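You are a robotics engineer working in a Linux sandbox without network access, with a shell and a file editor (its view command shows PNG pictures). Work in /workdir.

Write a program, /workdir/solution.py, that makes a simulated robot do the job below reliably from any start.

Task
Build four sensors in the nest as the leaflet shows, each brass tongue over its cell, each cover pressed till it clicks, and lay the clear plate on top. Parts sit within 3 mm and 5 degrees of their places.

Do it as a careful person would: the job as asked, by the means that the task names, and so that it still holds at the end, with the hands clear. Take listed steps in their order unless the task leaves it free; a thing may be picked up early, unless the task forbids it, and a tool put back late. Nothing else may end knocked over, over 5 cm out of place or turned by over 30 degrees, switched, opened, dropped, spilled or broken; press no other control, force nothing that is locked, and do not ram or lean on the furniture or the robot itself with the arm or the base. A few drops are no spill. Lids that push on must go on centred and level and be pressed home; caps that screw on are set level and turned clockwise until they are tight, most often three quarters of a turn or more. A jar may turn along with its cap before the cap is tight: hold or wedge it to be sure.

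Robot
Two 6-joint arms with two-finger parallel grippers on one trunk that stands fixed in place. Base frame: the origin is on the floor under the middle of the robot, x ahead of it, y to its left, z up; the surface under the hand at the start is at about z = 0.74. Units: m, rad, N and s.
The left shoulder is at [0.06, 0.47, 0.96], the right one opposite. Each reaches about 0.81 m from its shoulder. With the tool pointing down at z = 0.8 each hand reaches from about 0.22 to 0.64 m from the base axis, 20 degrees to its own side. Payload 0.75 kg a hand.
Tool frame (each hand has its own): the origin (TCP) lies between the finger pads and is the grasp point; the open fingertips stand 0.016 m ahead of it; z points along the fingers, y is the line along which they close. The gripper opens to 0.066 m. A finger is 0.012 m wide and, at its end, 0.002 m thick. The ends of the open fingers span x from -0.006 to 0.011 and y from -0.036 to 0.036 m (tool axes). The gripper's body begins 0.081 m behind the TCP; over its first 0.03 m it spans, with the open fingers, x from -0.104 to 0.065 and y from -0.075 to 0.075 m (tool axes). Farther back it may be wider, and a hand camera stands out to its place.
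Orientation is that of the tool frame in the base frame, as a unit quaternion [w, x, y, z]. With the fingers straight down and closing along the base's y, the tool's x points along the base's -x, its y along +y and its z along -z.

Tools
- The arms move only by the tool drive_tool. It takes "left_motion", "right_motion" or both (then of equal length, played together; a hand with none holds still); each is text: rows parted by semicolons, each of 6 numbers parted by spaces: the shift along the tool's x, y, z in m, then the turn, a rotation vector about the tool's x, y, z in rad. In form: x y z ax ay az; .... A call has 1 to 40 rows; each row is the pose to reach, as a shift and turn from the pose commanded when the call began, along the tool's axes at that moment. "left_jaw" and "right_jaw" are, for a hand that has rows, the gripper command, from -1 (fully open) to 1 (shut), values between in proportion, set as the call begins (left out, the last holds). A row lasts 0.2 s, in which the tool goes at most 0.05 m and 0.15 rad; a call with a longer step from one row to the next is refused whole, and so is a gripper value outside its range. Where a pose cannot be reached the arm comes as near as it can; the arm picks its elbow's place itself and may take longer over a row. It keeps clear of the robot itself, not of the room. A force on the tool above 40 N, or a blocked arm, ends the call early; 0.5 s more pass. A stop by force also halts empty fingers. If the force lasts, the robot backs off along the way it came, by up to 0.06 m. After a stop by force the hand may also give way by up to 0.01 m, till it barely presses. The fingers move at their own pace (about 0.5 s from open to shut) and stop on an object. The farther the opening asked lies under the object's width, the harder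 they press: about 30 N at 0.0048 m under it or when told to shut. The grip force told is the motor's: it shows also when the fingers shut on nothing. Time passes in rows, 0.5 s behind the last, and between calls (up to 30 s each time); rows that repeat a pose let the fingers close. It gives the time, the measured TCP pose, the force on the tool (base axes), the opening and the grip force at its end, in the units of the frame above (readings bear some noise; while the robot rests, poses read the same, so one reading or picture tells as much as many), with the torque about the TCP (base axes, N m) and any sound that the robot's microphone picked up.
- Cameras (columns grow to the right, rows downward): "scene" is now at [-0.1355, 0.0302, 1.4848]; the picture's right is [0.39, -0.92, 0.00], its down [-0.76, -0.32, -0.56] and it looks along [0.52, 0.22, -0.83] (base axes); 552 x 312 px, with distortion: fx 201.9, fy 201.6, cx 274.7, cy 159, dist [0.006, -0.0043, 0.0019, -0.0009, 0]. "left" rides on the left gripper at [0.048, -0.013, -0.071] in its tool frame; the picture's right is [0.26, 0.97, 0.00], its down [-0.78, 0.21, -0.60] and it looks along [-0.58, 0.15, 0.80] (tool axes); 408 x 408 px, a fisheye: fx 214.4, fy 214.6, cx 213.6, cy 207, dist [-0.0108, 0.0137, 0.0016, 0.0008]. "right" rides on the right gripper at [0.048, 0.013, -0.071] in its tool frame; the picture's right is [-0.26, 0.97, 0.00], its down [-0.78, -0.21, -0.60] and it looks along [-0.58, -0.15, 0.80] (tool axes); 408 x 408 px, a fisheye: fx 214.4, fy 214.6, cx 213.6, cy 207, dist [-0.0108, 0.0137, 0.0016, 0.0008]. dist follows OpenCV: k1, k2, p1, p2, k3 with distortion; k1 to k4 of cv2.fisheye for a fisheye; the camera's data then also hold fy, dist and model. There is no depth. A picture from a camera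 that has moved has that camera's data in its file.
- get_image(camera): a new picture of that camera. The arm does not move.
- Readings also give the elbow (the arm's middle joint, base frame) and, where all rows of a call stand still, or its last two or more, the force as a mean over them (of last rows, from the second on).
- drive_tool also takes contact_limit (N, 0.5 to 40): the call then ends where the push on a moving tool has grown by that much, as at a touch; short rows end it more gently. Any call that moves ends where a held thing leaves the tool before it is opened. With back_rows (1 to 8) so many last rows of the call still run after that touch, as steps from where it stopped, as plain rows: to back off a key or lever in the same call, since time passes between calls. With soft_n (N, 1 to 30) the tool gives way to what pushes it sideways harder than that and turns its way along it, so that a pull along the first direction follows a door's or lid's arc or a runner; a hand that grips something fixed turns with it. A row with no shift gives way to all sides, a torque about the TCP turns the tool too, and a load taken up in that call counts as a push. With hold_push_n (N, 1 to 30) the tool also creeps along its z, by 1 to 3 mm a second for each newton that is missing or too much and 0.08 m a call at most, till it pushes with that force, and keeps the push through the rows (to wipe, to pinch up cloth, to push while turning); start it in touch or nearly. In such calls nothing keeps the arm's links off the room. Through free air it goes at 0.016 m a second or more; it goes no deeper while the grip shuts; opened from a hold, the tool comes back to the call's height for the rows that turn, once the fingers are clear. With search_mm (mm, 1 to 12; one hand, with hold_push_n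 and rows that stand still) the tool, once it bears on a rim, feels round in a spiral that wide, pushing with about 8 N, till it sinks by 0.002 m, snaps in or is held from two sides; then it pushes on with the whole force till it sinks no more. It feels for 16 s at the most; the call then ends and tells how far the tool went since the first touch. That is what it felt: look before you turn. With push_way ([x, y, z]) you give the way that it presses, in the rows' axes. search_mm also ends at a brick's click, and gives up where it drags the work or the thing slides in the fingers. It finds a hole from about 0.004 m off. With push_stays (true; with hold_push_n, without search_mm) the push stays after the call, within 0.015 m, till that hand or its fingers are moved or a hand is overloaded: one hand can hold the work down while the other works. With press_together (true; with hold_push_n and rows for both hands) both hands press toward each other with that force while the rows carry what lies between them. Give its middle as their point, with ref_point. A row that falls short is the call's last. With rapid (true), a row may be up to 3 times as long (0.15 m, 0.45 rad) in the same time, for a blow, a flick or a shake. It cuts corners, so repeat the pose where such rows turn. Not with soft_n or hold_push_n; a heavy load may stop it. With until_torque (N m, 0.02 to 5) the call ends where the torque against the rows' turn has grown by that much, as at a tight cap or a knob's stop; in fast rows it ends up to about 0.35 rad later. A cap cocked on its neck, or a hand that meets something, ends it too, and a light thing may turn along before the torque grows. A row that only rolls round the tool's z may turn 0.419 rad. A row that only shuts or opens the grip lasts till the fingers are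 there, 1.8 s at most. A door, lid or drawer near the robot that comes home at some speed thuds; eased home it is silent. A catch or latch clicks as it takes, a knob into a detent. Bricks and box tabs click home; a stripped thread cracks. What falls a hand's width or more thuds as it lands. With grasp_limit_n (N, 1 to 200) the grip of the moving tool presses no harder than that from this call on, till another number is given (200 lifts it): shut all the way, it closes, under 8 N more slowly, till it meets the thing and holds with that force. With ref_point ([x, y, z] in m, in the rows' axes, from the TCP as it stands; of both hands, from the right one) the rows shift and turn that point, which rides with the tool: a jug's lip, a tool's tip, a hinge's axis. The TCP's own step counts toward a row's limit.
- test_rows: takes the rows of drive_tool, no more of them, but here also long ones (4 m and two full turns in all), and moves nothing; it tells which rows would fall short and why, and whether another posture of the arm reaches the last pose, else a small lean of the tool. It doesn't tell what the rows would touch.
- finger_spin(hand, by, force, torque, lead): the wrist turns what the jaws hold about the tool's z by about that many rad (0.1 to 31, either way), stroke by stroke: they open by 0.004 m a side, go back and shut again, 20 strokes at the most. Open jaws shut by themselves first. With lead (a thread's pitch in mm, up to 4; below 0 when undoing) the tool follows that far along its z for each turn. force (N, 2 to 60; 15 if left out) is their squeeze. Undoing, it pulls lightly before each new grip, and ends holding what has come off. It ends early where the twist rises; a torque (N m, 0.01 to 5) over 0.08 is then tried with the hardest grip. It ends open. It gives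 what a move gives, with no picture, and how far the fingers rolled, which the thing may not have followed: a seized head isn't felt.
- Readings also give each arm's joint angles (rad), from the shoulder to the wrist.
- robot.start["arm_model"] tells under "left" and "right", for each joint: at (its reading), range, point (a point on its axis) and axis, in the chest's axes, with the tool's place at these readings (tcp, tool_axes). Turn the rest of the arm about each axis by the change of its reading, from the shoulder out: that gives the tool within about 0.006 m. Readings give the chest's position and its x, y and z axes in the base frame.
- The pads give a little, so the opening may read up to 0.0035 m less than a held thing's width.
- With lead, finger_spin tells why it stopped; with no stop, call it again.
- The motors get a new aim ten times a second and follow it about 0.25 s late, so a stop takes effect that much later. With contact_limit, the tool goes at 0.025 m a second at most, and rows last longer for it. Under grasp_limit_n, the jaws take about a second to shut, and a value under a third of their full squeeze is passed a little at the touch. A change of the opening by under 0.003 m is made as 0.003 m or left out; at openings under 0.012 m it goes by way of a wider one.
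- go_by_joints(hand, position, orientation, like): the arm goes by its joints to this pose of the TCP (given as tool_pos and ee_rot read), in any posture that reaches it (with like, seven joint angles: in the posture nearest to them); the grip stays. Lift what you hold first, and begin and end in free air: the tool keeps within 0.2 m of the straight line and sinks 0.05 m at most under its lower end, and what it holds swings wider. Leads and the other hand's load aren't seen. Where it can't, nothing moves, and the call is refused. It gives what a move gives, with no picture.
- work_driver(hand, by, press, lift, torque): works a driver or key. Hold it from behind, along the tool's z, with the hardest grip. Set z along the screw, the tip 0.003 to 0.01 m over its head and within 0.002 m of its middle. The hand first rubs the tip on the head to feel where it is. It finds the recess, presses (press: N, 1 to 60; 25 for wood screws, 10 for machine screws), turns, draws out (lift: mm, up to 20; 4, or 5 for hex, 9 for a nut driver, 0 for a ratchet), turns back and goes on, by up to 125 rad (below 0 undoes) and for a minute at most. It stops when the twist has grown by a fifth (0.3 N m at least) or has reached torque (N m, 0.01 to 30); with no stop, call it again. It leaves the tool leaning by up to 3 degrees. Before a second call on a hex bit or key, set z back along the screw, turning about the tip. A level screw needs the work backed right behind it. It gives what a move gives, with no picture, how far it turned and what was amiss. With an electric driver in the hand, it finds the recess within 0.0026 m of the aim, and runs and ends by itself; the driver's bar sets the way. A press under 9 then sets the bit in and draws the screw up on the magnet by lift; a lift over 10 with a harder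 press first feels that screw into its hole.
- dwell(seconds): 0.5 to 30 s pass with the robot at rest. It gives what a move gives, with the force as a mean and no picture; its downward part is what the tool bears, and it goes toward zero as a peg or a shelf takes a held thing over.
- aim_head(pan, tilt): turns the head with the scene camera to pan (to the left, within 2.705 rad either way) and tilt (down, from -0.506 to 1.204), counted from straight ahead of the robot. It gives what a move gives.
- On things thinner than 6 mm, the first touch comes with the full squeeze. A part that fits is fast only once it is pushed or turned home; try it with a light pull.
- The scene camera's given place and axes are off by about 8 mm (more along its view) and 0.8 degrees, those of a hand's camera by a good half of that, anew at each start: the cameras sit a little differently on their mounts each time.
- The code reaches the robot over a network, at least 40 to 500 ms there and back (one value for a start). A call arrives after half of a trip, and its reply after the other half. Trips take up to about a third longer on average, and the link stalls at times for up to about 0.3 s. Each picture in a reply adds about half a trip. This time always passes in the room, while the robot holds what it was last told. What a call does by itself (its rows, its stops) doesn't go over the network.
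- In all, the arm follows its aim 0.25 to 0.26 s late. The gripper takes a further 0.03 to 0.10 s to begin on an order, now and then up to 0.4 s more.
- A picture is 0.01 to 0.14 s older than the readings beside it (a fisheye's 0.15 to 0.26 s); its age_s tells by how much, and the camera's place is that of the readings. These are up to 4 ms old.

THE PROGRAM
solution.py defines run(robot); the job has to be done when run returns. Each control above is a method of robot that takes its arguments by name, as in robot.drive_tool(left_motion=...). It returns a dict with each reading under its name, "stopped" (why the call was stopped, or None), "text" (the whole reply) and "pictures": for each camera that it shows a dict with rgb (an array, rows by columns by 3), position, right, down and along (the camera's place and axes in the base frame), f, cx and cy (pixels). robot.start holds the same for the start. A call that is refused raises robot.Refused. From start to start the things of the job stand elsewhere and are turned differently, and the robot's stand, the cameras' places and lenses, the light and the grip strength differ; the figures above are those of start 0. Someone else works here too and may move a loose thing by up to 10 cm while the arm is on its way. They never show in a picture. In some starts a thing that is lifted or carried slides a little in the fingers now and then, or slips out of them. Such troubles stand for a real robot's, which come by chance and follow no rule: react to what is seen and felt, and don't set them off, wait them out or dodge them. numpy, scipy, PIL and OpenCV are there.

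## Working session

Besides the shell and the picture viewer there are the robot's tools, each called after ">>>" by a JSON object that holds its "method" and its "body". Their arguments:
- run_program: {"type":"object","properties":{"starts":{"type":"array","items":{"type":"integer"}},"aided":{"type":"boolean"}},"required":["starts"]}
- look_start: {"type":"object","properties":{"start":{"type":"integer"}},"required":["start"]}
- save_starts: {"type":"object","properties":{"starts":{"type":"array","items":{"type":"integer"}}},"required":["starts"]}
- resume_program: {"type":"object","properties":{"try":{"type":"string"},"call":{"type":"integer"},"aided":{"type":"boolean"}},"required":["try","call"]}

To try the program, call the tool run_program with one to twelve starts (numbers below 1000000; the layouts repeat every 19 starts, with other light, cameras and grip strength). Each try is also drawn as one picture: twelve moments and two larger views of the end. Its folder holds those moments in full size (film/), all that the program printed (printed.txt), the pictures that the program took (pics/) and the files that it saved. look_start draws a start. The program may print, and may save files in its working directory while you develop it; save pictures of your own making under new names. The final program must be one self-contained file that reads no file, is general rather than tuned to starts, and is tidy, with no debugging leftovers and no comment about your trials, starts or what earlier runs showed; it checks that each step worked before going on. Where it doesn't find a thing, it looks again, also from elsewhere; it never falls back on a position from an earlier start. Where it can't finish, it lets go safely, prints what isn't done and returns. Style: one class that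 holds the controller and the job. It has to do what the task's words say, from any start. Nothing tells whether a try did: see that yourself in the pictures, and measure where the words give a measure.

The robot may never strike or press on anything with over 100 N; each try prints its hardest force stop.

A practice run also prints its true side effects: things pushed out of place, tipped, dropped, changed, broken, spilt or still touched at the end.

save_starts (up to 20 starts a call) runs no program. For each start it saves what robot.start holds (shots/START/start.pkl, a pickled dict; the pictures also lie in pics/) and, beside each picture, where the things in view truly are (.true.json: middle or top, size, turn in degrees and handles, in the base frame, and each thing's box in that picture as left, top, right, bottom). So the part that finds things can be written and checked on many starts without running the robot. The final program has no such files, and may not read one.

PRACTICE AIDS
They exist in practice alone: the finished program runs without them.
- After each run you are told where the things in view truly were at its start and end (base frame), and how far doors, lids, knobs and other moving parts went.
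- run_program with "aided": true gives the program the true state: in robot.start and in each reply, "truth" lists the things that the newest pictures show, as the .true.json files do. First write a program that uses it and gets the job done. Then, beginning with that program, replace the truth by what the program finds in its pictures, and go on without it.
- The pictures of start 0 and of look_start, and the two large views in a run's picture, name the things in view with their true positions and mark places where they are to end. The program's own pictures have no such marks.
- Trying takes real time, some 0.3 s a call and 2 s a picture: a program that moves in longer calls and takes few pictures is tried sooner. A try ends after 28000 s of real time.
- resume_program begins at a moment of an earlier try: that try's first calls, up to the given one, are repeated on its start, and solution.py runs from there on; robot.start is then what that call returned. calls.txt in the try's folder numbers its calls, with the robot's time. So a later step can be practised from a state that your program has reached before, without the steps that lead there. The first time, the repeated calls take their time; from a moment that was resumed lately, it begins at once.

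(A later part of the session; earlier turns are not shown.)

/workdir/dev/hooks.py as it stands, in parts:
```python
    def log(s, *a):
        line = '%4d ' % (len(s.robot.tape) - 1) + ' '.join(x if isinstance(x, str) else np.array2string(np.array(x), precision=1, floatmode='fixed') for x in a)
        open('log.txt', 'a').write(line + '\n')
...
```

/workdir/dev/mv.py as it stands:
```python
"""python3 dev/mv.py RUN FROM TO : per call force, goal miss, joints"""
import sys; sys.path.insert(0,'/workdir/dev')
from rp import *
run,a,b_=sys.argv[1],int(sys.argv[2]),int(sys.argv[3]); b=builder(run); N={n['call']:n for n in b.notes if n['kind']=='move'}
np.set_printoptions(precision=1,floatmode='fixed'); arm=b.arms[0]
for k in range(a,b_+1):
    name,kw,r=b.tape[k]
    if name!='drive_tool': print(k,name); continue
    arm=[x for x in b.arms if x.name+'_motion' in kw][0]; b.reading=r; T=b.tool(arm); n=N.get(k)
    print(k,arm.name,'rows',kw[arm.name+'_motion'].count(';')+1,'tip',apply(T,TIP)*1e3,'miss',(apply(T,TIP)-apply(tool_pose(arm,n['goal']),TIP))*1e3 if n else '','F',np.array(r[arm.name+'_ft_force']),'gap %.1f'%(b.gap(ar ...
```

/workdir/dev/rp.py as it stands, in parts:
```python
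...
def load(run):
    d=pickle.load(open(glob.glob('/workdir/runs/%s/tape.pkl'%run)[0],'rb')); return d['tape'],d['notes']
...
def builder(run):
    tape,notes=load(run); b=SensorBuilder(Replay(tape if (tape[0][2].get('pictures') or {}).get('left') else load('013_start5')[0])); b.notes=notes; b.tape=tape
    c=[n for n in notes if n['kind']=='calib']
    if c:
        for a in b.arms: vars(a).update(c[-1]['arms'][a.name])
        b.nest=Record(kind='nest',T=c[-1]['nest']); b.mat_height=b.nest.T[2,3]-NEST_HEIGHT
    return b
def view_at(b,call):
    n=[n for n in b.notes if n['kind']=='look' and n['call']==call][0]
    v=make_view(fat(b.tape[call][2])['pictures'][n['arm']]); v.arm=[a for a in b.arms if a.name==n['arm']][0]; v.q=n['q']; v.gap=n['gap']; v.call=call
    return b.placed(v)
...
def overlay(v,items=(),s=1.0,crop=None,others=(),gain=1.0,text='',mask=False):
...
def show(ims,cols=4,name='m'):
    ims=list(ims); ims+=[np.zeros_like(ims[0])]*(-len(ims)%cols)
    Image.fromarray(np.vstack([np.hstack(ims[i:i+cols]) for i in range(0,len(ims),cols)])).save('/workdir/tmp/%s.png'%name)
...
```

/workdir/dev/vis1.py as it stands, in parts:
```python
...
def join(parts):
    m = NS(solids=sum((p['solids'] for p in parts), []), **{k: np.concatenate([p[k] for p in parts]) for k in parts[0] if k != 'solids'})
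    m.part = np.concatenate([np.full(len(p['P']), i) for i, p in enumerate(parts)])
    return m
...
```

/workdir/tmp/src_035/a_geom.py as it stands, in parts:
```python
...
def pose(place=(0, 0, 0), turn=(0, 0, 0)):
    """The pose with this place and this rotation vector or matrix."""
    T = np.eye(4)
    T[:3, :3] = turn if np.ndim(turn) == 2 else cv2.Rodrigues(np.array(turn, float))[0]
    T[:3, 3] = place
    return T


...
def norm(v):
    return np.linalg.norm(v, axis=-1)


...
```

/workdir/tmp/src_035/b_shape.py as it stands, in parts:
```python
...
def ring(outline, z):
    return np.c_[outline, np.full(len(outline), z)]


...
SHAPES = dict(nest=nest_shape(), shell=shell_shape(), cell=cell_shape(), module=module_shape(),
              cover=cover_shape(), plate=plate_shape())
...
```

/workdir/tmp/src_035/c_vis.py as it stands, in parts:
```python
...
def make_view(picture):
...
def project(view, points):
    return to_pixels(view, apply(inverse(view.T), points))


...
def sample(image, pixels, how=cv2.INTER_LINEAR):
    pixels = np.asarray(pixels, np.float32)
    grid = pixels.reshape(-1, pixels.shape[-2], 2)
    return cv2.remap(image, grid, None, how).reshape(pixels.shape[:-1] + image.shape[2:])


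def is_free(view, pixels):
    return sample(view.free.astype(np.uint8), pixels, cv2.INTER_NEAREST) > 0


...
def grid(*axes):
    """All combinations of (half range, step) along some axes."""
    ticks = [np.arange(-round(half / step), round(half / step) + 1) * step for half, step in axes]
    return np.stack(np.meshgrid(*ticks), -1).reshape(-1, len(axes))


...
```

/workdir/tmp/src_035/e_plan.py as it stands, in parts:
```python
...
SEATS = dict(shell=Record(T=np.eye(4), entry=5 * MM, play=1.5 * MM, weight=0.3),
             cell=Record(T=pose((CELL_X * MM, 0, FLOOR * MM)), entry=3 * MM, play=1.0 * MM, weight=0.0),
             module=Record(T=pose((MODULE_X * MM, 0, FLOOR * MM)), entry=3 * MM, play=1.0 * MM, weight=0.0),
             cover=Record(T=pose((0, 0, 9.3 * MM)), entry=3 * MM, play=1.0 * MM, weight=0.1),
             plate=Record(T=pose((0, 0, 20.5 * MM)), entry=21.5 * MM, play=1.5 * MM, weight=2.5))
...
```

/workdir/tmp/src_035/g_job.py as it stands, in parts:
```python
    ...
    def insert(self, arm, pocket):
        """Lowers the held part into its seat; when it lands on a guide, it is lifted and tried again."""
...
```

View /workdir/tmp/m.png

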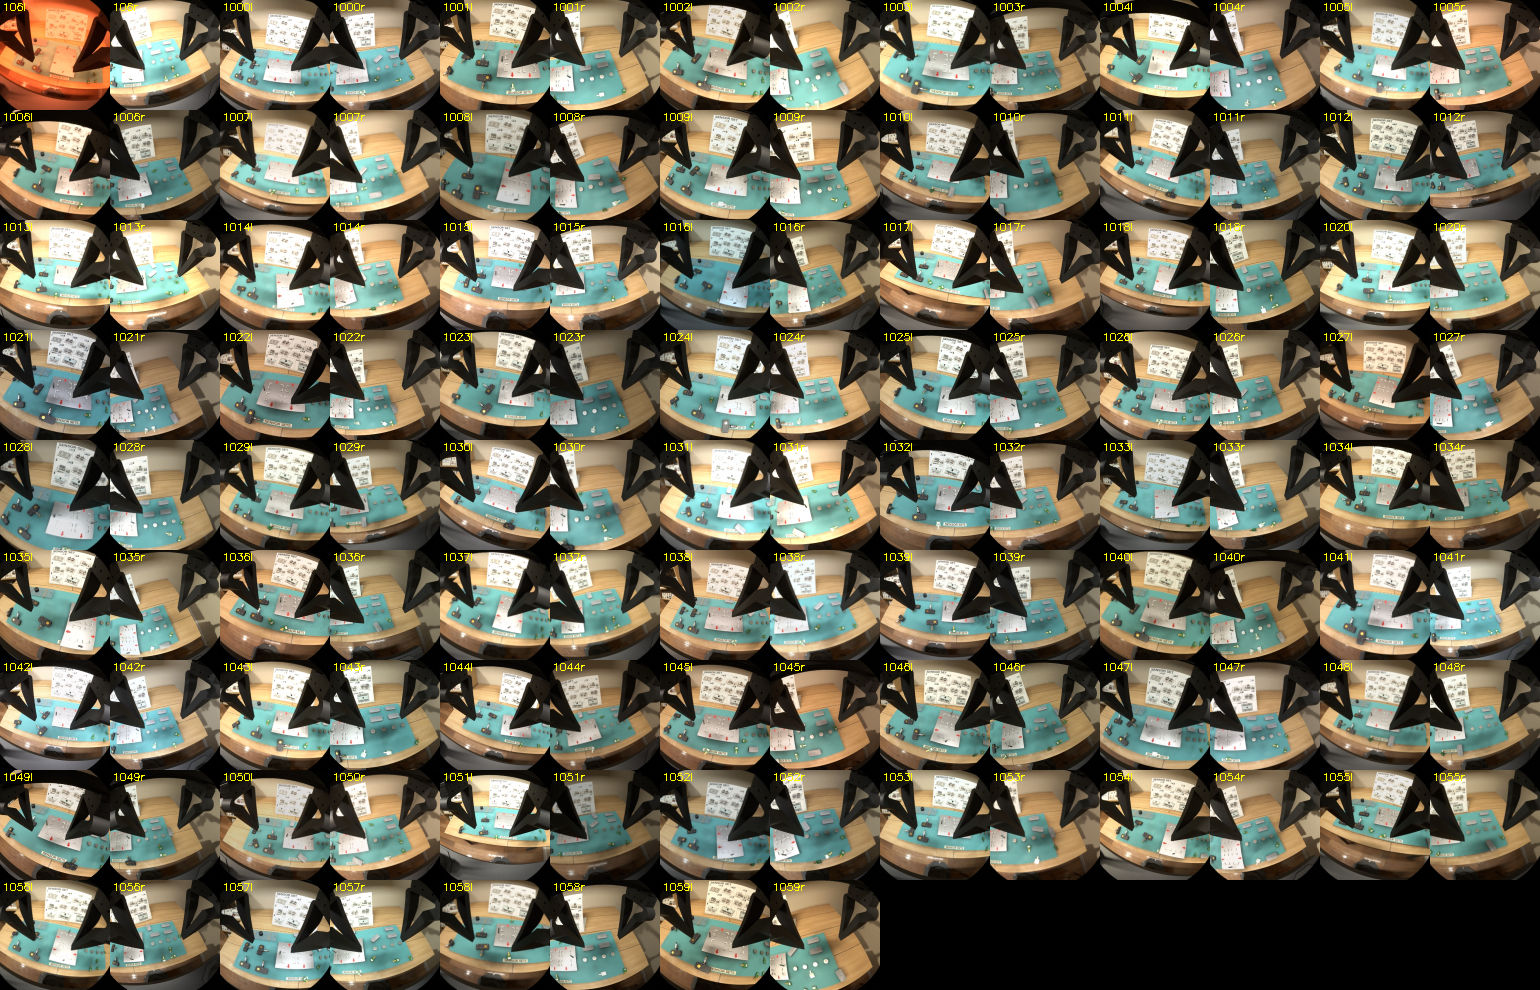

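```bash
cd /workdir; cat > tmp/t.py <<'EOF'
import sys; sys.path.insert(0,'/workdir/dev')
from rp import *
import os
rows=[]
for s in sorted(int(d) for d in os.listdir('shots')):
    st=pickle.load(open('shots/%d/start.pkl'%s,'rb'))
    for c in('left','right'):
        p=st['pictures'][c]; v=make_view(p); v.T=pose(p['position'],np.c_[p['right'],p['down'],p['along']])
        P=ring(grid((.12,.005),(.36,.005))+(.45,0),.75); u=project(v,P); ok=is_free(v,u)
        sm=cv2.GaussianBlur(v.rgb.astype(np.float32),(0,0),.8)+6
        px=sample(sm,u)[ok]; px=px[px.max(1)>70]; h=np.log(px[:,::2]/px[:,1:2])
        m=np.median(h[h[:,0]<np.median(h[:,0])+.0],0)
        rows.append((s,c[0],*m,*np.median(h,0),np.median(px[:,1]),len(px)))
R=np.array([r[2:] for r in rows]); print(np.percentile(R,[0,2,10,50,90,98,100],axis=0))
d=norm(R[:,:2]-np.median(R[:,:2],0))
for k in np.argsort(-d)[:10]: print(rows[k][:2],R[k])
b=builder('035_start106')
for n in [n for n in b.notes if n['kind']=='look' and n['arm']=='left'][::9]:
    v=view_at(b,n['call']); u=project(v,P); ok=is_free(v,u); sm=cv2.GaussianBlur(v.rgb.astype(np.float32),(0,0),.8)+6
    px=sample(sm,u)[ok]; h=np.log(px[:,::2]/px[:,1:2]); k=h[:,0]<np.median(h[:,0]); print(n['call'],np.median(h[k],0),np.median(px[k],0),np.percentile(v.rgb.reshape(-1,3),99,axis=0))
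EOF
python3 tmp/t.py
```

```text
[[  -0.5688   -0.4214   -0.5444   -0.4308  121.518  1883.    ]
 [  -0.5001   -0.1032   -0.462    -0.1067  139.4802 2708.    ]
 [  -0.4751   -0.0795   -0.4295   -0.0818  152.2021 3820.6   ]
 [  -0.425    -0.0419   -0.3759   -0.0443  176.0872 4985.5   ]
 [  -0.3711    0.0055   -0.27      0.0017  212.758  5717.    ]
 [  -0.3353    0.04     -0.0807    0.037   232.176  6130.4   ]
 [   0.2739    0.0594    0.3091    0.0559  249.7939 6297.    ]]
(106, 'l') [   0.2739   -0.4214    0.3091   -0.4308  162.8737 5317.    ]
(1016, 'l') [  -0.5688    0.0389   -0.5444    0.0369  151.1383 5191.    ]
(1005, 'r') [  -0.298    -0.0845   -0.2413   -0.0864  174.783  4650.    ]
(1021, 'l') [  -0.4932    0.0594   -0.4621    0.0559  144.812  5363.    ]
(3, 'r') [  -0.5111    0.0401   -0.4602    0.037   197.3579 4540.    ]
(1045, 'r') [  -0.3204   -0.0793   -0.2619   -0.0818  162.4814 4453.    ]
(1006, 'l') [  -0.3342   -0.1027   -0.2938   -0.1053  172.2381 5153.    ]
(1027, 'l') [  -0.3422   -0.1032   -0.2809   -0.1069  169.5512 4912.    ]
(18, 'l') [  -0.4676    0.0505   -0.4293    0.0471  159.1374 4465.    ]
(3, 'l') [  -0.5054    0.0197   -0.4618    0.015   178.92   5254.    ]
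4 [ 0.2955 -0.4248] [227.8636 169.7455 110.8634] [255. 167. 107.]
49 [ 0.2824 -0.4339] [149.9999 116.0035  75.0379] [255. 190. 127.]
67 [ 0.2744 -0.4321] [169.7537 128.5743  83.4458] [255. 180. 118.]
113 [ 0.2673 -0.4275] [192.6271 147.7794  96.3349] [255. 194. 123.]
173 [ 0.2871 -0.4325] [181.2161 135.1819  88.3167] [255. 185. 118.]
231 [ 0.2837 -0.4288] [190.1611 141.4494  91.8002] [255. 206. 134.]
281 [ 0.2806 -0.43  ] [192.7408 146.0284  95.1587] [255. 177. 112.]
```

```bash
cd /workdir; grep -vE "^ *[0-9]+ (home|held|nest|shell|DOWN|LAID)" runs/035_start102/log.txt | grep -E "PLAN|MISHAP|SEEK|RESURVEY|FOUND shell|TEXT" | tail -32 | cut -c1-170; cat dev/see.py; echo; grep -vE "^ *[0-9]+ (nest|shell|DOWN|LAID)" runs/035_start98/log.txt | grep -B12 -A22 "MISHAP" | cut -c1-170
```

```text
  53 FOUND shell [365.6 351.9 748.6] yaw 98 slope 0
  53 FOUND shell [451.1 305.6 748.2] yaw -66 slope 0
  53 FOUND shell [345.0 249.9 748.9] yaw -95 slope 0
  53 FOUND shell [494.9 442.5 748.1] yaw 63 slope 17
  53 PLAN shell 3 left    lean -4 cost 0.3 [451.1 305.6 748.2] slope 0
  65 TEXT stopped in row 15 (left hand): the held thing left the tool; the commanded pose is now the measured one
  65 MISHAP stopped in row 15 (left hand): the held thing left the tool gaps [ 0.0 65.9]
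  67 SEEK shell [444.4 106.7 917.0]
  75 PLAN shell 3 left    lean -4 cost 0.3 [345.0 249.9 748.9] slope 0
 103 PLAN shell 2 left    lean -4 cost 0.4 [365.6 351.9 748.6] slope 0
 132 PLAN shell 1 left    lean -14 cost 0.7 [494.9 442.5 748.1] slope 17
 132 SEEK shell [494.9 442.5 748.1]
 141 FOUND shell [494.1 441.8 748.7] yaw 63 slope 18
 141 PLAN shell 1 left    lean -14 cost 0.7 [494.1 441.8 748.7] slope 18
 165 RESURVEY
 205 SEEK shell [ 509.5 -128.2  753.4]
 214 RESURVEY
 253 SEEK module [ 295.5 -166.7  749.9]
 262 SEEK shell [ 509.6 -130.3  753.8]
 270 RESURVEY
 309 SEEK shell [ 580.1 -273.7  760.0]
 318 RESURVEY
 357 SEEK shell [ 509.4 -127.9  753.8]
 366 RESURVEY
 405 SEEK module [ 295.9 -166.0  751.0]
 414 SEEK shell [ 582.4 -273.4  755.8]
 422 RESURVEY
"""python3 dev/see.py RUN CALL[:what] ... : crops with the noted fits (magenta) and the truth (yellow)"""
import sys; sys.path.insert(0,'/workdir/dev')
from rp import *
b=builder(sys.argv[1]); ims=[]
for a in sys.argv[2:]:
    c,_,what=a.partition(':'); c=int(c); looks=[n['call'] for n in b.notes if n['kind']=='look' and n['call']<=c]; c=looks[-1]; v=view_at(b,c)
    N=[n for n in b.notes if n['kind'] in('fit','before') and n['view']==c and (n['what']==what if what else n['what'] not in('nest',))]
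    N=[n for n in N if n['kind']=='fit'] or N
    if not N: ims.append(cv2.resize(overlay(v,text=str(c)),(400,400))); continue
    n=N[-1]; r=70 if n['what'] in('cell','module') else 120 if n['what'] in ('shell','cover') else 200
    ims+=[overlay(v,[],200/r,(n['T'][:3,3],r),text='%d'%c,gain=1.2), overlay(v,[(SHAPES[n['what']],n['T'])],200/r,(n['T'][:3,3],r),text='%s %s %.2f'%(n['what'],n.get('how','before'),n.get('score',0)),gain=1.2)]
show(ims,4)

 448 held module 0.47 132 [ 1.4 -0.4 -0.3  6.0 -8.1 -2.2] gap 21.7 tip [-5.6  0.4  4.3]
 450 held module 0.42 132 [ -0.1  -0.1   0.2 -10.5   0.2   5.0] gap 21.7 tip [-5.5  0.5  4.1]
 455 home n=5 [-0.7 -0.0 -0.9 -0.7 -0.0 -0.8]
 457 held module 0.44 132 [ 0.1 -0.0 -0.2  4.1 -4.8 -0.9] gap 21.7 tip [-5.6  0.5  4.3]
 464 PLAN module 3 right    lean -9 cost 3.6 [ 468.2 -365.6  744.6] slope 40
 464 SEEK module [ 468.2 -365.6  744.6]
 473 FOUND module [ 471.8 -370.0  742.0] yaw 4 slope 35
 473 PLAN module 2 right relay rough  lean -4 cost 9.2 [ 471.8 -370.0  742.0] slope 35
 476 relocate module 0.63 [ -0.0   0.4  -0.8  58.8 -16.1  -5.9]
 478 relocate module 0.65 [  0.1   0.7   1.7  49.8 -16.2   5.1]
 480 home n=1 [-1.9  0.9  2.5 -1.9  1.0  2.2]
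 483 HELDUP n=3 [-0.4  0.1  4.6 -0.4  0.0  4.3]
 488 MISHAP the grip on a module missed gaps [ 0.0 66.1]
 488 SEEK module [ 470.8 -369.8  743.3]
 497 PLAN module 2 left relay rough narrow lean -29 cost 7.9 [288.8  99.9 736.8] slope 29
 497 SEEK module [288.8  99.9 736.8]
 506 FOUND module [288.0 100.6 736.7] yaw 149 slope 28
 508 relocate module 0.61 [ -2.4  -1.7   2.6 -14.7   2.6   1.6]
 513 home n=3 [0.6 0.2 0.5]
 515 SEEK module [291.5 121.7 738.0]
 524 FOUND module [285.5 106.0 735.7] yaw 152 slope 24
 526 relocate module 0.63 [ -2.3  -3.5   3.6 -12.5  10.1  11.9]
 531 home n=3 [ 0.5 -0.1  0.3]
 533 SEEK module [314.6 119.3 748.7]
 542 FOUND module [285.3 106.2 739.5] yaw 165 slope 42
 542 PLAN module 2 left relay   lean -34 cost 5.1 [285.3 106.2 739.5] slope 42
 545 relocate module 0.62 [ -4.5  -0.8   1.7  -5.3 -27.6 -12.7]
 547 relocate module 0.57 [ -0.5  -0.1   0.8   1.6 -11.4  -1.4]
 548 home n=1 [ 1.0 -0.6  1.6  0.9 -0.5  1.6]
 551 HELDUP n=3 [ 1.3 -1.4  4.6  1.2 -1.4  4.5]
 558 held module 0.64 135 [   2.9   -0.3    2.0  -25.2 -177.0  -16.6] gap 21.7 tip [-3.2  0.1  4.2]
 562 PLAN module 2 left    lean -9 cost 0.0 [411.2 321.6 748.7] slope 0
 566 relocate module 0.68 [-0.3 -0.5 -1.4  0.5  0.6  1.0]
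 568 relocate module 0.68 [-0.2  0.1  0.6  1.4  0.2 -0.7]
 569 home n=1 [-0.2  0.1  1.4 -0.2  0.1  1.4]
```

```bash
cd /workdir; cat > tmp/t.py <<'EOF'
import sys; sys.path.insert(0,'/workdir/dev')
from rp import *
b=builder('035_start102'); V=[view_at(b,n['call']) for n in b.notes if n['kind']=='look' and 67<n['call']<=75]
print([(t['centre'],t['tilt'],t['yaw'],t['foot_top_z']) for t in b.tape[V[0].call][2]['truth'] if 'shell' in t['name']])
ims=[overlay(v,[],2,((.413,.177,.758),90),gain=1.2) for v in V]
b=builder('035_start98'); V=[view_at(b,n['call']) for n in b.notes if n['kind']=='look' and 470<n['call']<=497]
for v in V: print(v.call,[(t['centre'],t['tilt'],t['yaw'],t['foot_top_z']) for t in b.tape[v.call][2]['truth'] if 'module' in t['name'] and t['centre'][1]<-.3])
N={n['view']:n for n in b.notes if n['kind']=='fit' and n['how']=='relocate'}
ims+=[overlay(v,[(SHAPES['module'],N[v.call]['T'])] if v.call in N else [],2,((.47,-.37,.745),90),gain=1.2,text=str(v.call)) for v in V[:8]]
show(ims,4)
EOF
python3 tmp/t.py; python3 dev/mv.py 035_start98 478 488
```

```text
[([0.364, 0.247, 0.763], 0, -95.0, [0.751, 0.775]), ([0.344, 0.349, 0.763], 0, 99.0, [0.751, 0.775]), ([0.413, 0.177, 0.758], 170, 150.0, [0.739, 0.776]), ([0.474, 0.454, 0.76], 18, 63.0, [0.734, 0.786])]
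471 [([0.472, -0.37, 0.749], 39, 5.0, [0.739, 0.76])]
473 [([0.472, -0.37, 0.749], 39, 5.0, [0.739, 0.76])]
476 [([0.472, -0.37, 0.749], 39, 5.0, [0.739, 0.76])]
478 [([0.472, -0.37, 0.749], 39, 5.0, [0.739, 0.76])]
491 [([0.258, -0.519, 0.744], 180, 74.0, [0.74, 0.748])]
493 [([0.258, -0.519, 0.744], 180, 74.0, [0.74, 0.748])]
495 [([0.258, -0.519, 0.744], 180, 74.0, [0.74, 0.748])]
497 [([0.258, -0.519, 0.744], 180, 74.0, [0.74, 0.748])]
478 get_image
479 right rows 2 tip [ 474.0 -378.8  752.2] miss [ 1.8 -0.5 -0.5] F [2.1 0.9 3.2] gap 36.8 q [-0.16  0.74  1.77  0.94  1.07  0.69] str 0.428 
480 right rows 5 tip [ 470.4 -377.3  749.0] miss [-0.1  0.5  0.4] F [-8.6  1.6  4.9] gap 36.8 q [-0.16  0.75  1.77  0.94  1.08  0.68] str 0.428 
481 right rows 5 tip [ 471.4 -377.9  743.2] miss [-0.6  0.6  1.3] F [-8.9  1.7  7.5] gap 37.1 q [-0.16  0.77  1.76  0.94  1.08  0.67] str 0.430 
482 right rows 4 tip [ 471.9 -377.9  743.1] miss [-0.6  0.8  4.6] F [-9.5 -0.2 12.0] gap 37.4 q [-0.16  0.77  1.76  0.95  1.07  0.67] str 0.430 
483 right rows 4 tip [ 472.1 -378.2  743.1] miss [-0.7  0.6  8.1] F [-12.9  -0.4  16.6] gap 37.7 q [-0.16  0.77  1.76  0.95  1.08  0.67] str 0.431 
484 right rows 4 tip [ 471.1 -377.9  743.0] miss  F [-11.5  -1.1  16.7] gap 30.2 q [-0.16  0.77  1.76  0.95  1.08  0.66] str 0.431 
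485 right rows 4 tip [ 471.4 -378.3  742.5] miss  F [-12.8  -1.2  17.2] gap 0.0 q [-0.16  0.78  1.75  0.95  1.09  0.66] str 0.431 
486 right rows 4 tip [ 482.9 -379.3  743.4] miss  F [0.4 1.1 8.7] gap 30.4 q [-0.16  0.78  1.74  0.97  1.06  0.66] str 0.433 
487 right rows 6 tip [ 474.9 -380.8  750.0] miss [ 2.1 -1.9 -1.1] F [ 7.7 -2.1 -7.3] gap 31.0 q [-0.16  0.75  1.76  0.94  1.07  0.68] str 0.429 
488 right rows 4 tip [ 475.5 -390.4  767.6] miss [ 0.3  1.1 -0.7] F [-2.5  0.5 -5.6] gap 66.1 q [-0.18  0.71  1.76  0.91  1.11  0.72] str 0.430 
```

View /workdir/tmp/m.png

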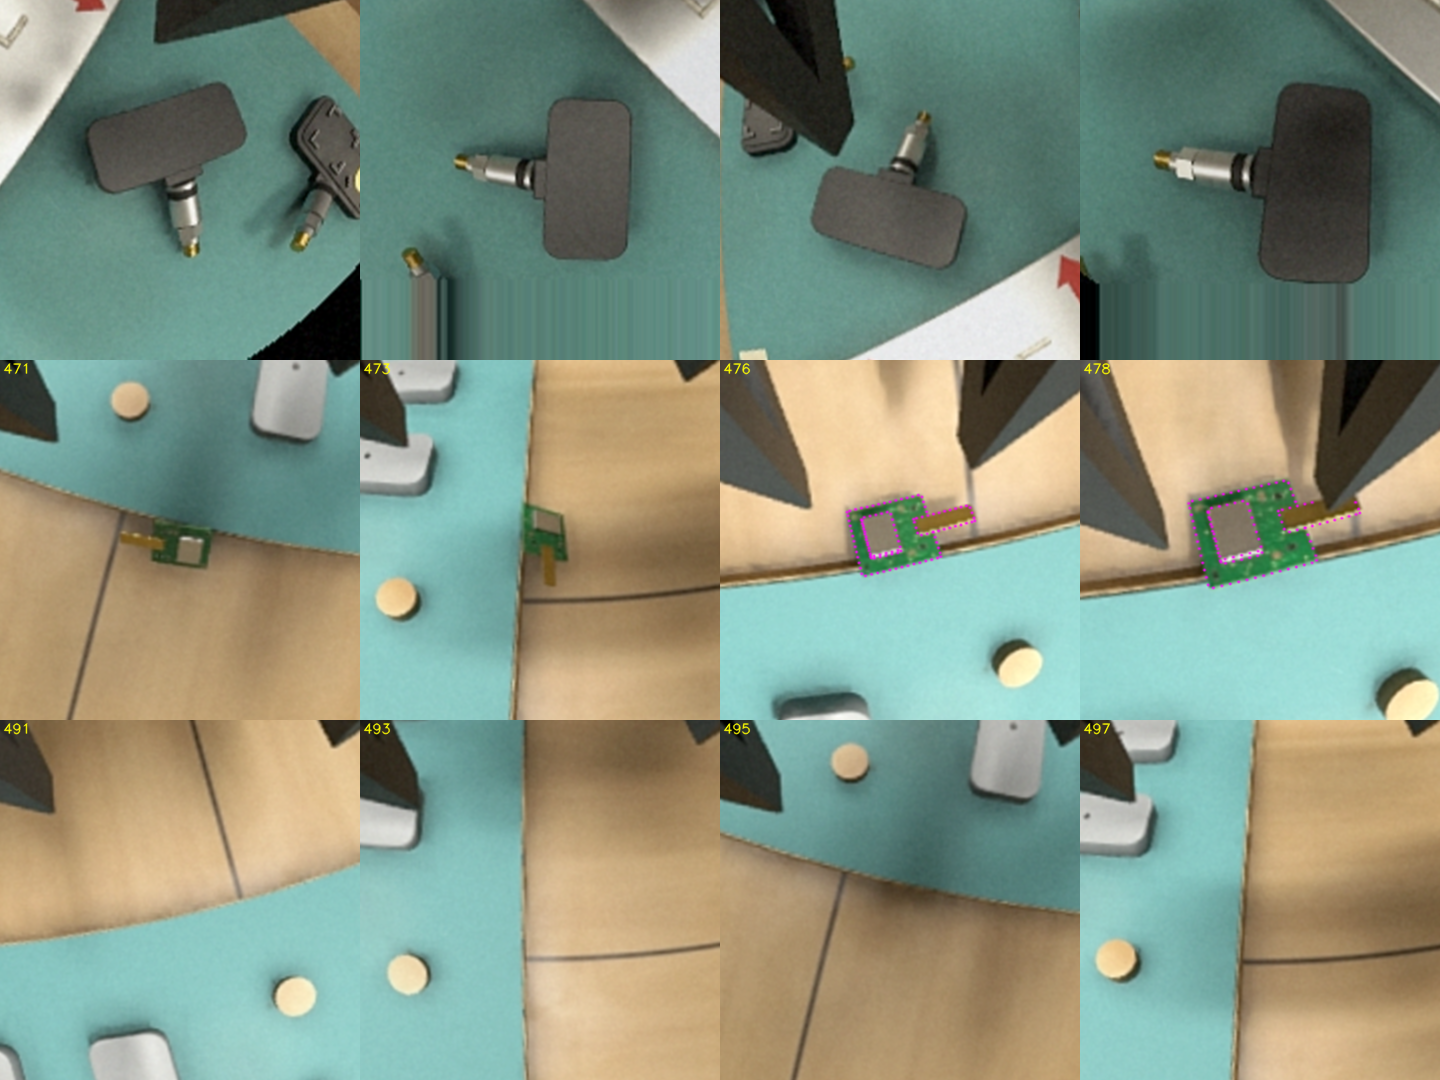

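```bash
cd /workdir; cat > dev/leans.py <<'EOF'
import sys,glob,re,os
for d in sorted(glob.glob('/workdir/runs/0[2-9]*')):
    if not os.path.exists(d+'/log.txt') or os.path.basename(d)[:3]<sys.argv[2]: continue
    L=[l.rstrip() for l in open(d+'/log.txt')]
    for k,l in enumerate(L):
        w=l.split()
        if len(w)>2 and w[1]=='PLAN' and w[2]==sys.argv[1] and int(w[-1])>10:
            seq=[]
            for m in L[k+1:k+12]:
                v=m.split()
                if v[1] in('PLAN','SEEK'): break
                if v[1]=='HELDUP': n=re.findall(r'-?\d+\.\d',m); seq.append('HELD z %s %s'%(n[2],n[5]))
                if v[1]=='MISHAP': seq.append('!!'+' '.join(v[2:8])); break
                if v[1]=='held': seq.append('ok '+' '.join(re.findall(r'-?\d+\.\d+',m)[1:7])); break
            if seq: print(os.path.basename(d)[1:3]+os.path.basename(d)[9:].rjust(4),w[0],'rough'*('rough' in w),'narrow'*('narrow' in l),'lean',w[w.index('lean')+1],'slope',w[-1],'|',' | '.join(seq))
EOF
python3 dev/leans.py module 022
```

```text
22  16 489 rough  lean -4 slope 34 | HELD z 4.2 3.9 | !!the fingers were held up gaps
22  16 500 rough  lean -9 slope 42 | !!the module needs another grip gaps
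22  16 504   lean 10 slope 33 | HELD z 4.3 4.6 | !!the fingers were held up gaps
22  16 515   lean -4 slope 33 | HELD z 3.3 4.1 | !!the fingers were held up gaps
22  16 527   lean 5 slope 33 | HELD z 4.1 4.8 | !!the fingers were held up gaps
22  16 538   lean -9 slope 31 | HELD z 4.8 3.4 | !!the fingers were held up gaps
22  16 550   lean 10 slope 25 | !!the module needs another grip gaps
22   3 426   lean -29 slope 33 | ok -1.3 -0.4 0.1 -44.4 -29.6 -30.3
22   3 455 rough  lean -9 slope 39 | !!a module is not where it
22   3 468 rough  lean -4 slope 38 | ok -0.7 -0.2 0.1 -9.5 37.9 -7.3
22   8 506   lean -14 slope 41 | !!the module needs another grip gaps
22   8 509   lean -14 slope 32 | ok 0.4 -0.1 0.1 89.2 46.0 -16.2
23  22 435   lean -29 slope 34 | ok -0.9 -0.4 0.7 -17.6 17.8 -9.4
23  22 471   lean -9 slope 34 | !!the module needs another grip gaps
23  22 475   lean -9 slope 32 | HELD z 4.8 3.1 | !!the grip on a module missed
23  26 484 rough  lean -34 slope 36 | !!a module is not where it
23  35 491 rough  lean 0 slope 42 | ok -0.1 0.5 1.4 -5.1 8.9 21.7
24  39 588   lean -29 slope 53 | HELD z 4.6 5.9 | ok 4.6 0.5 4.8 17.6 -310.8 19.0
25  45 646 rough  lean -34 slope 33 | HELD z 5.4 5.0 | ok -0.6 0.6 2.4 -58.1 41.0 63.9
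25  46 714   lean -4 slope 37 | HELD z 3.2 2.7 | ok -3.3 -0.6 1.9 -210.1 33.4 2.7
26  58 627   lean -44 slope 56 | ok -0.7 0.3 0.0 -10.9 -50.8 -8.6
26  60 255   lean -29 slope 35 | ok -3.8 0.2 3.7 22.3 260.0 14.3
26  60 302   lean -29 slope 37 | ok -1.2 -0.3 1.5 -27.1 49.0 -11.3
26  60 650 rough  lean -14 slope 41 | !!the module needs another grip gaps
26  60 653   lean -34 slope 41 | !!the module needs another grip gaps
26  60 658   lean -9 slope 23 | HELD z 9.0 -1.8 | !!the grip on a module missed
26  65 487   lean -14 slope 41 | !!the module needs another grip gaps
26  65 490   lean -14 slope 31 | ok -0.0 -0.1 1.3 62.2 17.0 -17.4
26  73 550 rough  lean 0 slope 42 | !!the module needs another grip gaps
26  73 554 rough  lean -4 slope 39 | ok -0.4 -0.3 0.2 -20.4 42.2 -6.8
31  60 9 rough  lean -4 slope 34 | ok 0.3 -0.5 3.4 -117.4 25.0 99.5
34  78 440   lean -29 slope 38 | ok 0.0 -0.3 1.0 6.8 23.7 -0.2
34  79 478 rough  lean -29 slope 29 | ok -0.3 -0.6 1.6 16.0 72.5 38.5
34  79 536   lean -9 slope 27 | HELD z 5.5 3.9 | !!the grip on a module missed
34  84 606 rough  lean -4 slope 31 | ok -0.1 -0.9 1.3 -34.6 4.2 -9.7
35 111 548 rough  lean -4 slope 41 | ok 0.6 -1.8 1.8 -67.0 56.6 108.1
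35  96 518   lean -44 slope 53 | ok -0.7 0.3 0.3 11.5 -29.4 9.8
35  98 473 rough  lean -4 slope 35 | HELD z 4.6 4.3 | !!the grip on a module missed
35  98 542   lean -34 slope 42 | HELD z 4.6 4.5 | ok 2.9 -0.3 2.0 -25.2 -177.0 -16.6
```

```bash
cd /workdir; grep -E "PLAN module|MISHAP|SEEK|FOUND module|LAID module|HELDUP|TEXT" runs/035_start99/log.txt | awk '$1>60' | grep -v "heard" | cut -c1-165 | head -70
```

```text
 103 SEEK shell [473.3 437.5 747.9]
 136 SEEK shell [292.3 -65.4 745.2]
 149 MISHAP right hand out of reach, approached as far as the arm can gaps [66.0 44.0]
 151 SEEK shell [292.9 -64.9 745.3]
 161 MISHAP right hand out of reach, approached as far as the arm can gaps [66.0 44.0]
 163 SEEK shell [293.0 -65.1 745.2]
 175 MISHAP right hand out of reach, approached as far as the arm can gaps [66.0 44.0]
 177 SEEK shell [294.1 -64.2 747.8]
 187 MISHAP right hand out of reach, approached as far as the arm can gaps [66.0 44.0]
 189 SEEK shell [292.8 -65.1 745.6]
 274 PLAN module 0 right relay   lean -19 cost 5.6 [ 619.5 -179.1  746.8] slope 0
 296 PLAN module 0 left    lean -19 cost 0.6 [338.9 -69.5 749.4] slope 0
 323 LAID module 0 views 1 score 0.68 excess 1.18 [  0.3  -0.2   1.6  -2.2 -50.2  -0.1] TRUE z 0.3..8.3 tilt 0
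 326 LAID module 0 views 2 score 0.66 excess 0.50 [  0.1  -0.4   0.5 -30.1 -35.0   1.3] TRUE z 0.3..8.3 tilt 0
 508 PLAN module 3 right    lean -9 cost 0.3 [ 359.7 -279.0  748.3] slope 0
 547 LAID module 3 views 1 score 0.69 excess 0.95 [  -0.5   -1.9    0.1 -142.5   -3.2    2.1] TRUE z 0.3..11.3 tilt 9
 550 LAID module 3 views 2 score 0.63 excess 1.63 [   0.0   -2.1    1.3 -164.5  -18.2   -1.1] TRUE z 0.3..11.3 tilt 9
 552 LAID module 3 views 3 score 0.58 excess 1.79 [   0.1   -2.1    1.5 -168.8  -20.2   -1.4] TRUE z 0.3..11.3 tilt 9
 554 LAID module 3 views 4 score 0.58 excess 1.74 [   0.1   -2.1    1.6 -154.7  -11.7   -1.7] TRUE z 0.3..11.3 tilt 9
 554 MISHAP the module does not sit right gaps [ 0.0 65.7]
 554 PLAN module 2 left    lean 5 cost 0.4 [434.2  -2.2 774.9] slope 8
 580 LAID module 2 views 1 score 0.66 excess 0.54 [-1.1 -0.5 -1.6 -6.2 16.4  1.6] TRUE z 0.3..8.3 tilt 0
 583 LAID module 2 views 2 score 0.61 excess 0.20 [ -0.1  -0.4   0.1   8.9 -11.1   0.7] TRUE z 0.3..8.3 tilt 0
 583 PLAN module 1 right    lean -19 cost 0.3 [ 310.7 -274.0  749.3] slope 0
 608 LAID module 1 views 1 score 0.51 excess 0.72 [  0.2  -0.2   0.8   4.5 -42.2   6.5] TRUE z 0.3..8.3 tilt 0
 611 LAID module 1 views 2 score 0.53 excess 0.58 [  0.1  -0.2   0.7  -5.4 -27.9   0.7] TRUE z 0.3..8.3 tilt 0
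 611 PLAN module 3 right relay rough narrow lean -34 cost 9.0 [595.3 -34.6 748.4] slope 0
 624 TEXT stopped in row 27 (right hand): the held thing left the tool; the commanded pose is now the measured one
 624 MISHAP stopped in row 27 (right hand): the held thing left the tool gaps [65.7  0.0]
 626 SEEK module [ 544.5 -175.9  911.2]
 634 FOUND module [ 543.5 -254.7  746.7] yaw -164 slope 0
 634 PLAN module 3 right    lean -9 cost 0.3 [ 543.5 -254.7  746.7] slope 0
 659 LAID module 3 views 1 score 0.67 excess 1.79 [ -0.7   1.7   3.1  -4.7 -11.5  14.5] TRUE z 4.3..12.3 tilt 0
 662 LAID module 3 views 2 score 0.65 excess 2.18 [ -0.3   1.8   3.7   7.4 -18.1  13.5] TRUE z 4.3..12.3 tilt 0
 664 LAID module 3 views 3 score 0.65 excess 2.22 [ -0.2   1.7   3.8  13.4 -17.4  13.3] TRUE z 4.3..12.3 tilt 0
 666 LAID module 3 views 4 score 0.62 excess 2.35 [-0.3  1.8  3.8 39.2 -7.9 11.3] TRUE z 4.3..12.3 tilt 0
 666 MISHAP the module does not sit right gaps [65.7 65.7]
 666 PLAN module 3 right    lean -14 cost 0.8 [431.0  -3.0 777.7] slope 2
 718 LAID module 3 views 1 score 0.67 excess 2.04 [ -0.0   2.0   3.5 -16.6 -14.7  18.3] TRUE z 4.3..12.3 tilt 1
 721 LAID module 3 views 2 score 0.65 excess 2.29 [  0.3   2.1   3.9  -3.3 -21.6  16.2] TRUE z 4.3..12.3 tilt 1
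 723 LAID module 3 views 3 score 0.66 excess 2.30 [  0.3   2.1   3.9  10.2 -20.2  16.1] TRUE z 4.3..12.3 tilt 1
 725 LAID module 3 views 4 score 0.63 excess 2.40 [  0.3   2.1   4.0  29.9 -16.1  15.0] TRUE z 4.3..12.3 tilt 1
 725 MISHAP the module does not sit right gaps [65.7 65.7]
 725 PLAN module 3 left    lean -14 cost 1.1 [430.7  -2.2 777.8] slope 2
 765 LAID module 3 views 1 score 0.54 excess 2.73 [ 0.2  3.7  4.5 45.5  5.4 -2.8] TRUE z 4.3..12.3 tilt 1
 768 LAID module 3 views 2 score 0.60 excess 2.72 [ 0.2  3.7  4.4 47.9 -0.5 -3.4] TRUE z 4.3..12.3 tilt 1
 770 LAID module 3 views 3 score 0.62 excess 2.61 [ 0.2  3.7  4.2 47.2 -2.4 -3.4] TRUE z 4.3..12.3 tilt 1
 772 LAID module 3 views 4 score 0.61 excess 2.63 [  0.2   3.6   4.2  52.8 -11.9  -3.2] TRUE z 4.3..12.3 tilt 1
 772 MISHAP the module does not sit right gaps [65.7 65.7]
 772 PLAN module 3 right    lean -24 cost 1.5 [429.3  -2.2 777.8] slope 3
 797 LAID module 3 views 1 score 0.41 excess 2.67 [ 0.0 -0.8  4.7 -9.8  0.6 -3.9] TRUE z 3.3..12.3 tilt 1
 800 LAID module 3 views 2 score 0.50 excess 2.51 [  0.1  -0.7   4.3 -12.1 -17.5  -6.7] TRUE z 3.3..12.3 tilt 1
 802 LAID module 3 views 3 score 0.55 excess 2.48 [  0.1  -0.5   4.2  29.7 -14.9  -7.1] TRUE z 3.3..12.3 tilt 1
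 804 LAID module 3 views 4 score 0.55 excess 2.53 [  0.1  -0.5   4.2  37.8 -12.8  -8.5] TRUE z 3.3..12.3 tilt 1
 804 MISHAP the module does not sit right gaps [65.7 65.7]
 804 PLAN module 3 left    lean -24 cost 1.8 [433.1  -2.2 778.0] slope 2
 832 LAID module 3 views 1 score 0.48 excess 0.68 [-0.2  0.0  1.2  4.8 -4.0  2.7] TRUE z 0.3..8.3 tilt 0
 835 LAID module 3 views 2 score 0.56 excess 0.65 [ -0.1  -0.0   0.9   8.8 -28.0   0.6] TRUE z 0.3..8.3 tilt 0
 916 SEEK cover [ 457.1 -376.6  743.1]
```

```bash
cd /workdir; awk '$1>=508 && $1<=835' runs/035_start99/log.txt | grep -E "DOWN|shell 3|PLAN|held mod" | cut -c1-150 | awk '($1>=515&&$1<=547)||($1>=640&&$1<=700)||$1>=785'
```

```text
 524 held module 0.62 136 [-1.3  0.5  0.8 18.1 -0.9  2.5] gap 21.7 tip [ 2.8 -0.4  1.7]
 524 shell 3 0.45 88 [ 0.1 -0.9 -0.2]
 526 held module 0.61 136 [-0.2  0.0  0.0  8.9 15.7  1.2] gap 21.7 tip [ 2.9 -0.5  1.7]
 526 shell 3 0.35 134 [ 0.1 -0.8 -3.9]
 530 held module 0.61 136 [ 0.0 -0.0 -0.0  0.7 -1.6  0.3] gap 21.7 tip [ 2.9 -0.5  1.8]
 530 shell 3 0.34 132 [ 0.0 -0.8 -6.6]
 530 DOWN? module False xy [0.6 0.9] z [1.9 1.8 1.7 1.9] TRUE z 2.3..10.3 tilt 0 perch 1.5
 536 held module 0.60 136 [-0.0  0.0 -0.1 -0.1  2.7 -0.2] gap 21.7 tip [ 2.9 -0.5  1.8]
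 536 shell 3 0.36 135 [ 0.0 -0.8 -5.3]
 536 DOWN? module False xy [1.2 1.1] z [2.0 2.2 2.2 2.0] TRUE z 2.3..11.3 tilt 1 perch 1.5
 543 held module 0.63 136 [ 0.1  0.0  0.2  1.5 -4.3 -1.6] gap 21.7 tip [ 2.9 -0.5  1.7]
 543 shell 3 0.31 136 [ 0.0 -0.9 -6.4]
 543 DOWN? module True xy [0.6 0.4] z [2.1 2.3 2.3 2.2] TRUE z 2.3..11.3 tilt 1 perch 1.5
 649 held module 0.63 135 [-0.2  0.3  0.4 -6.0 -6.1  1.7] gap 21.7 tip [ 2.2 -0.4  2.2]
 649 shell 3 0.15 67 [ 0.0 -0.9 -6.4]
 651 held module 0.62 131 [-0.1  0.0  0.1 -1.5 16.0  0.8] gap 21.7 tip [ 2.3 -0.4  2.1]
 651 shell 3 0.17 86 [ 0.0 -0.9 -6.4]
 655 held module 0.61 135 [-0.0 -0.0 -0.2 -2.6 -2.1  0.3] gap 21.7 tip [ 2.3 -0.3  2.2]
 655 shell 3 0.20 135 [ 0.0 -0.9 -6.4]
 655 DOWN? module True xy [0.3 0.6] z [3.5 3.0 3.4 3.1] TRUE z 3.3..12.3 tilt 1 perch 1.0
 666 PLAN module 3 right    lean -14 cost 0.8 [431.0  -3.0 777.7] slope 2
 680 held module 0.62 132 [ -1.2   0.3  -1.3 -30.6  13.2 -14.8] gap 22.0 tip [ 4.9 -0.3  4.4]
 680 shell 3 0.18 74 [ 0.0 -0.9 -6.4]
 682 held module 0.63 132 [-0.2  0.2 -0.2 24.4  4.0  1.2] gap 22.0 tip [ 5.0 -0.4  4.7]
 682 shell 3 0.16 127 [ 0.0 -0.9 -6.4]
 690 held module 0.62 131 [ 0.1 -0.0  0.2 10.0 -0.0  0.7] gap 21.7 tip [ 4.9 -0.4  4.5]
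 690 shell 3 0.22 119 [ 0.0 -0.9 -6.4]
 690 DOWN? module False xy [1.8 1.3] z [3.7 3.9 3.8 3.8] TRUE z 4.3..12.3 tilt 1 perch 0.0
 698 held module 0.63 130 [ 0.0  0.0 -0.0 11.5 -5.3  1.3] gap 21.7 tip [ 4.9 -0.3  4.5]
 698 shell 3 0.18 92 [ 0.0 -0.9 -6.4]
 698 DOWN? module False xy [2.4 0.8] z [3.6 4.0 3.8 3.9] TRUE z 4.3..12.3 tilt 1 perch 0.0
 786 held module 0.51 132 [ -0.1   0.0  -0.7 -18.1  26.1  -6.2] gap 21.7 tip [ 5.1 -0.1  4.6]
 786 shell 3 0.20 58 [ 0.3 -0.6 -1.1]
 788 held module 0.57 129 [  0.1   0.3   0.2  20.9 -19.6  11.4] gap 21.7 tip [ 5.1 -0.4  4.3]
 788 shell 3 0.17 102 [ 0.3 -0.6 -1.1]
 793 held module 0.54 130 [  0.1  -0.2  -1.9 -11.9 -10.5  -4.4] gap 21.7 tip [ 5.1 -0.3  6.2]
 793 shell 3 0.21 121 [ 0.3 -0.6 -1.1]
 793 DOWN? module True xy [0.3 0.4] z [3.5 3.8 3.8 3.5] TRUE z 3.3..11.3 tilt 1 perch 0.0
 804 PLAN module 3 left    lean -24 cost 1.8 [433.1  -2.2 778.0] slope 2
 820 held module 0.44 136 [  1.0   0.1  -2.0 -11.7  19.9  -0.0] gap 21.7 tip [-5.2 -0.1  4.3]
 820 shell 3 0.44 91 [ 0.4 -0.6  0.9]
 822 held module 0.45 134 [  0.1   0.2   0.1  10.1 -12.1  -4.9] gap 21.7 tip [-5.2 -0.3  4.2]
 822 shell 3 0.47 163 [ 0.4 -0.5  1.0]
 828 held module 0.42 131 [-0.1  0.1  0.1  3.9 -0.1 -3.8] gap 21.7 tip [-5.2 -0.4  4.2]
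 828 shell 3 0.45 202 [ 0.3 -0.6 -0.2]
 828 DOWN? module True xy [0.1 0.2] z [-0.1  0.0 -0.1  0.0] TRUE z 0.3..8.3 tilt 1 perch 0.0
 835 PLAN cover 3 right    lean -9 cost 0.4 [ 513.1 -287.4  746.7] slope 0
```

```bash
cd /workdir; cat > tmp/t.py <<'EOF'
import sys; sys.path.insert(0,'/workdir/dev')
from rp import *
b=builder('035_start99'); ims=[]
for c in (547,649,659,662,797,802,820,832):
    v=view_at(b,c); N=[n for n in b.notes if n['kind']=='fit' and n['view']==c]
    nest=[n for n in N if n['what']=='nest'][-1]; S=nest['T']@nest['sensors'][3]['shell']
    ims.append(overlay(v,[],3,((S@SEATS['module'].T)[:3,3],66),gain=1.5,text=str(c)))
    if c in(649,659,797,820): ims.append(overlay(v,[(SHAPES['shell'],S)],3,((S@SEATS['module'].T)[:3,3],66),gain=1.5,text=str(c)))
    print(c,[(t['name'][-5:],t['centre'],t['tilt'],t['yaw']) for t in b.tape[c][2]['truth'] if abs(t['centre'][0]-.42)<.03 and abs(t['centre'][1]+.015)<.04])
show(ims,4)
EOF
python3 tmp/t.py
```

```text
547 [(' cell', [0.43, -0.028, 0.777], 0, -148.0), ('shell', [0.41, -0.011, 0.777], 0, 90.0), ('odule', [0.432, -0.003, 0.781], 9, 90.0)]
649 [(' cell', [0.429, -0.028, 0.78], 9, -145.0), ('odule', [0.427, -0.003, 0.824], 1, 91.0), ('shell', [0.408, -0.011, 0.783], 9, 92.0)]
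659 [(' cell', [0.425, -0.028, 0.78], 10, -146.0), ('odule', [0.43, -0.003, 0.783], 0, 91.0), ('shell', [0.405, -0.011, 0.783], 10, 91.0)]
662 [(' cell', [0.425, -0.028, 0.78], 10, -146.0), ('odule', [0.43, -0.003, 0.783], 0, 91.0), ('shell', [0.405, -0.011, 0.783], 10, 91.0)]
797 [(' cell', [0.429, -0.028, 0.78], 9, -146.0), ('odule', [0.432, -0.003, 0.783], 1, 90.0), ('shell', [0.408, -0.011, 0.783], 9, 92.0)]
802 [(' cell', [0.429, -0.028, 0.78], 9, -146.0), ('odule', [0.432, -0.003, 0.783], 1, 90.0), ('shell', [0.408, -0.011, 0.783], 9, 92.0)]
820 [(' cell', [0.432, -0.028, 0.777], 0, -149.0), ('odule', [0.43, -0.004, 0.828], 1, 90.0), ('shell', [0.411, -0.01, 0.777], 0, 91.0)]
832 [(' cell', [0.432, -0.028, 0.777], 0, -149.0), ('odule', [0.432, -0.003, 0.779], 0, 91.0), ('shell', [0.411, -0.011, 0.777], 0, 91.0)]
```

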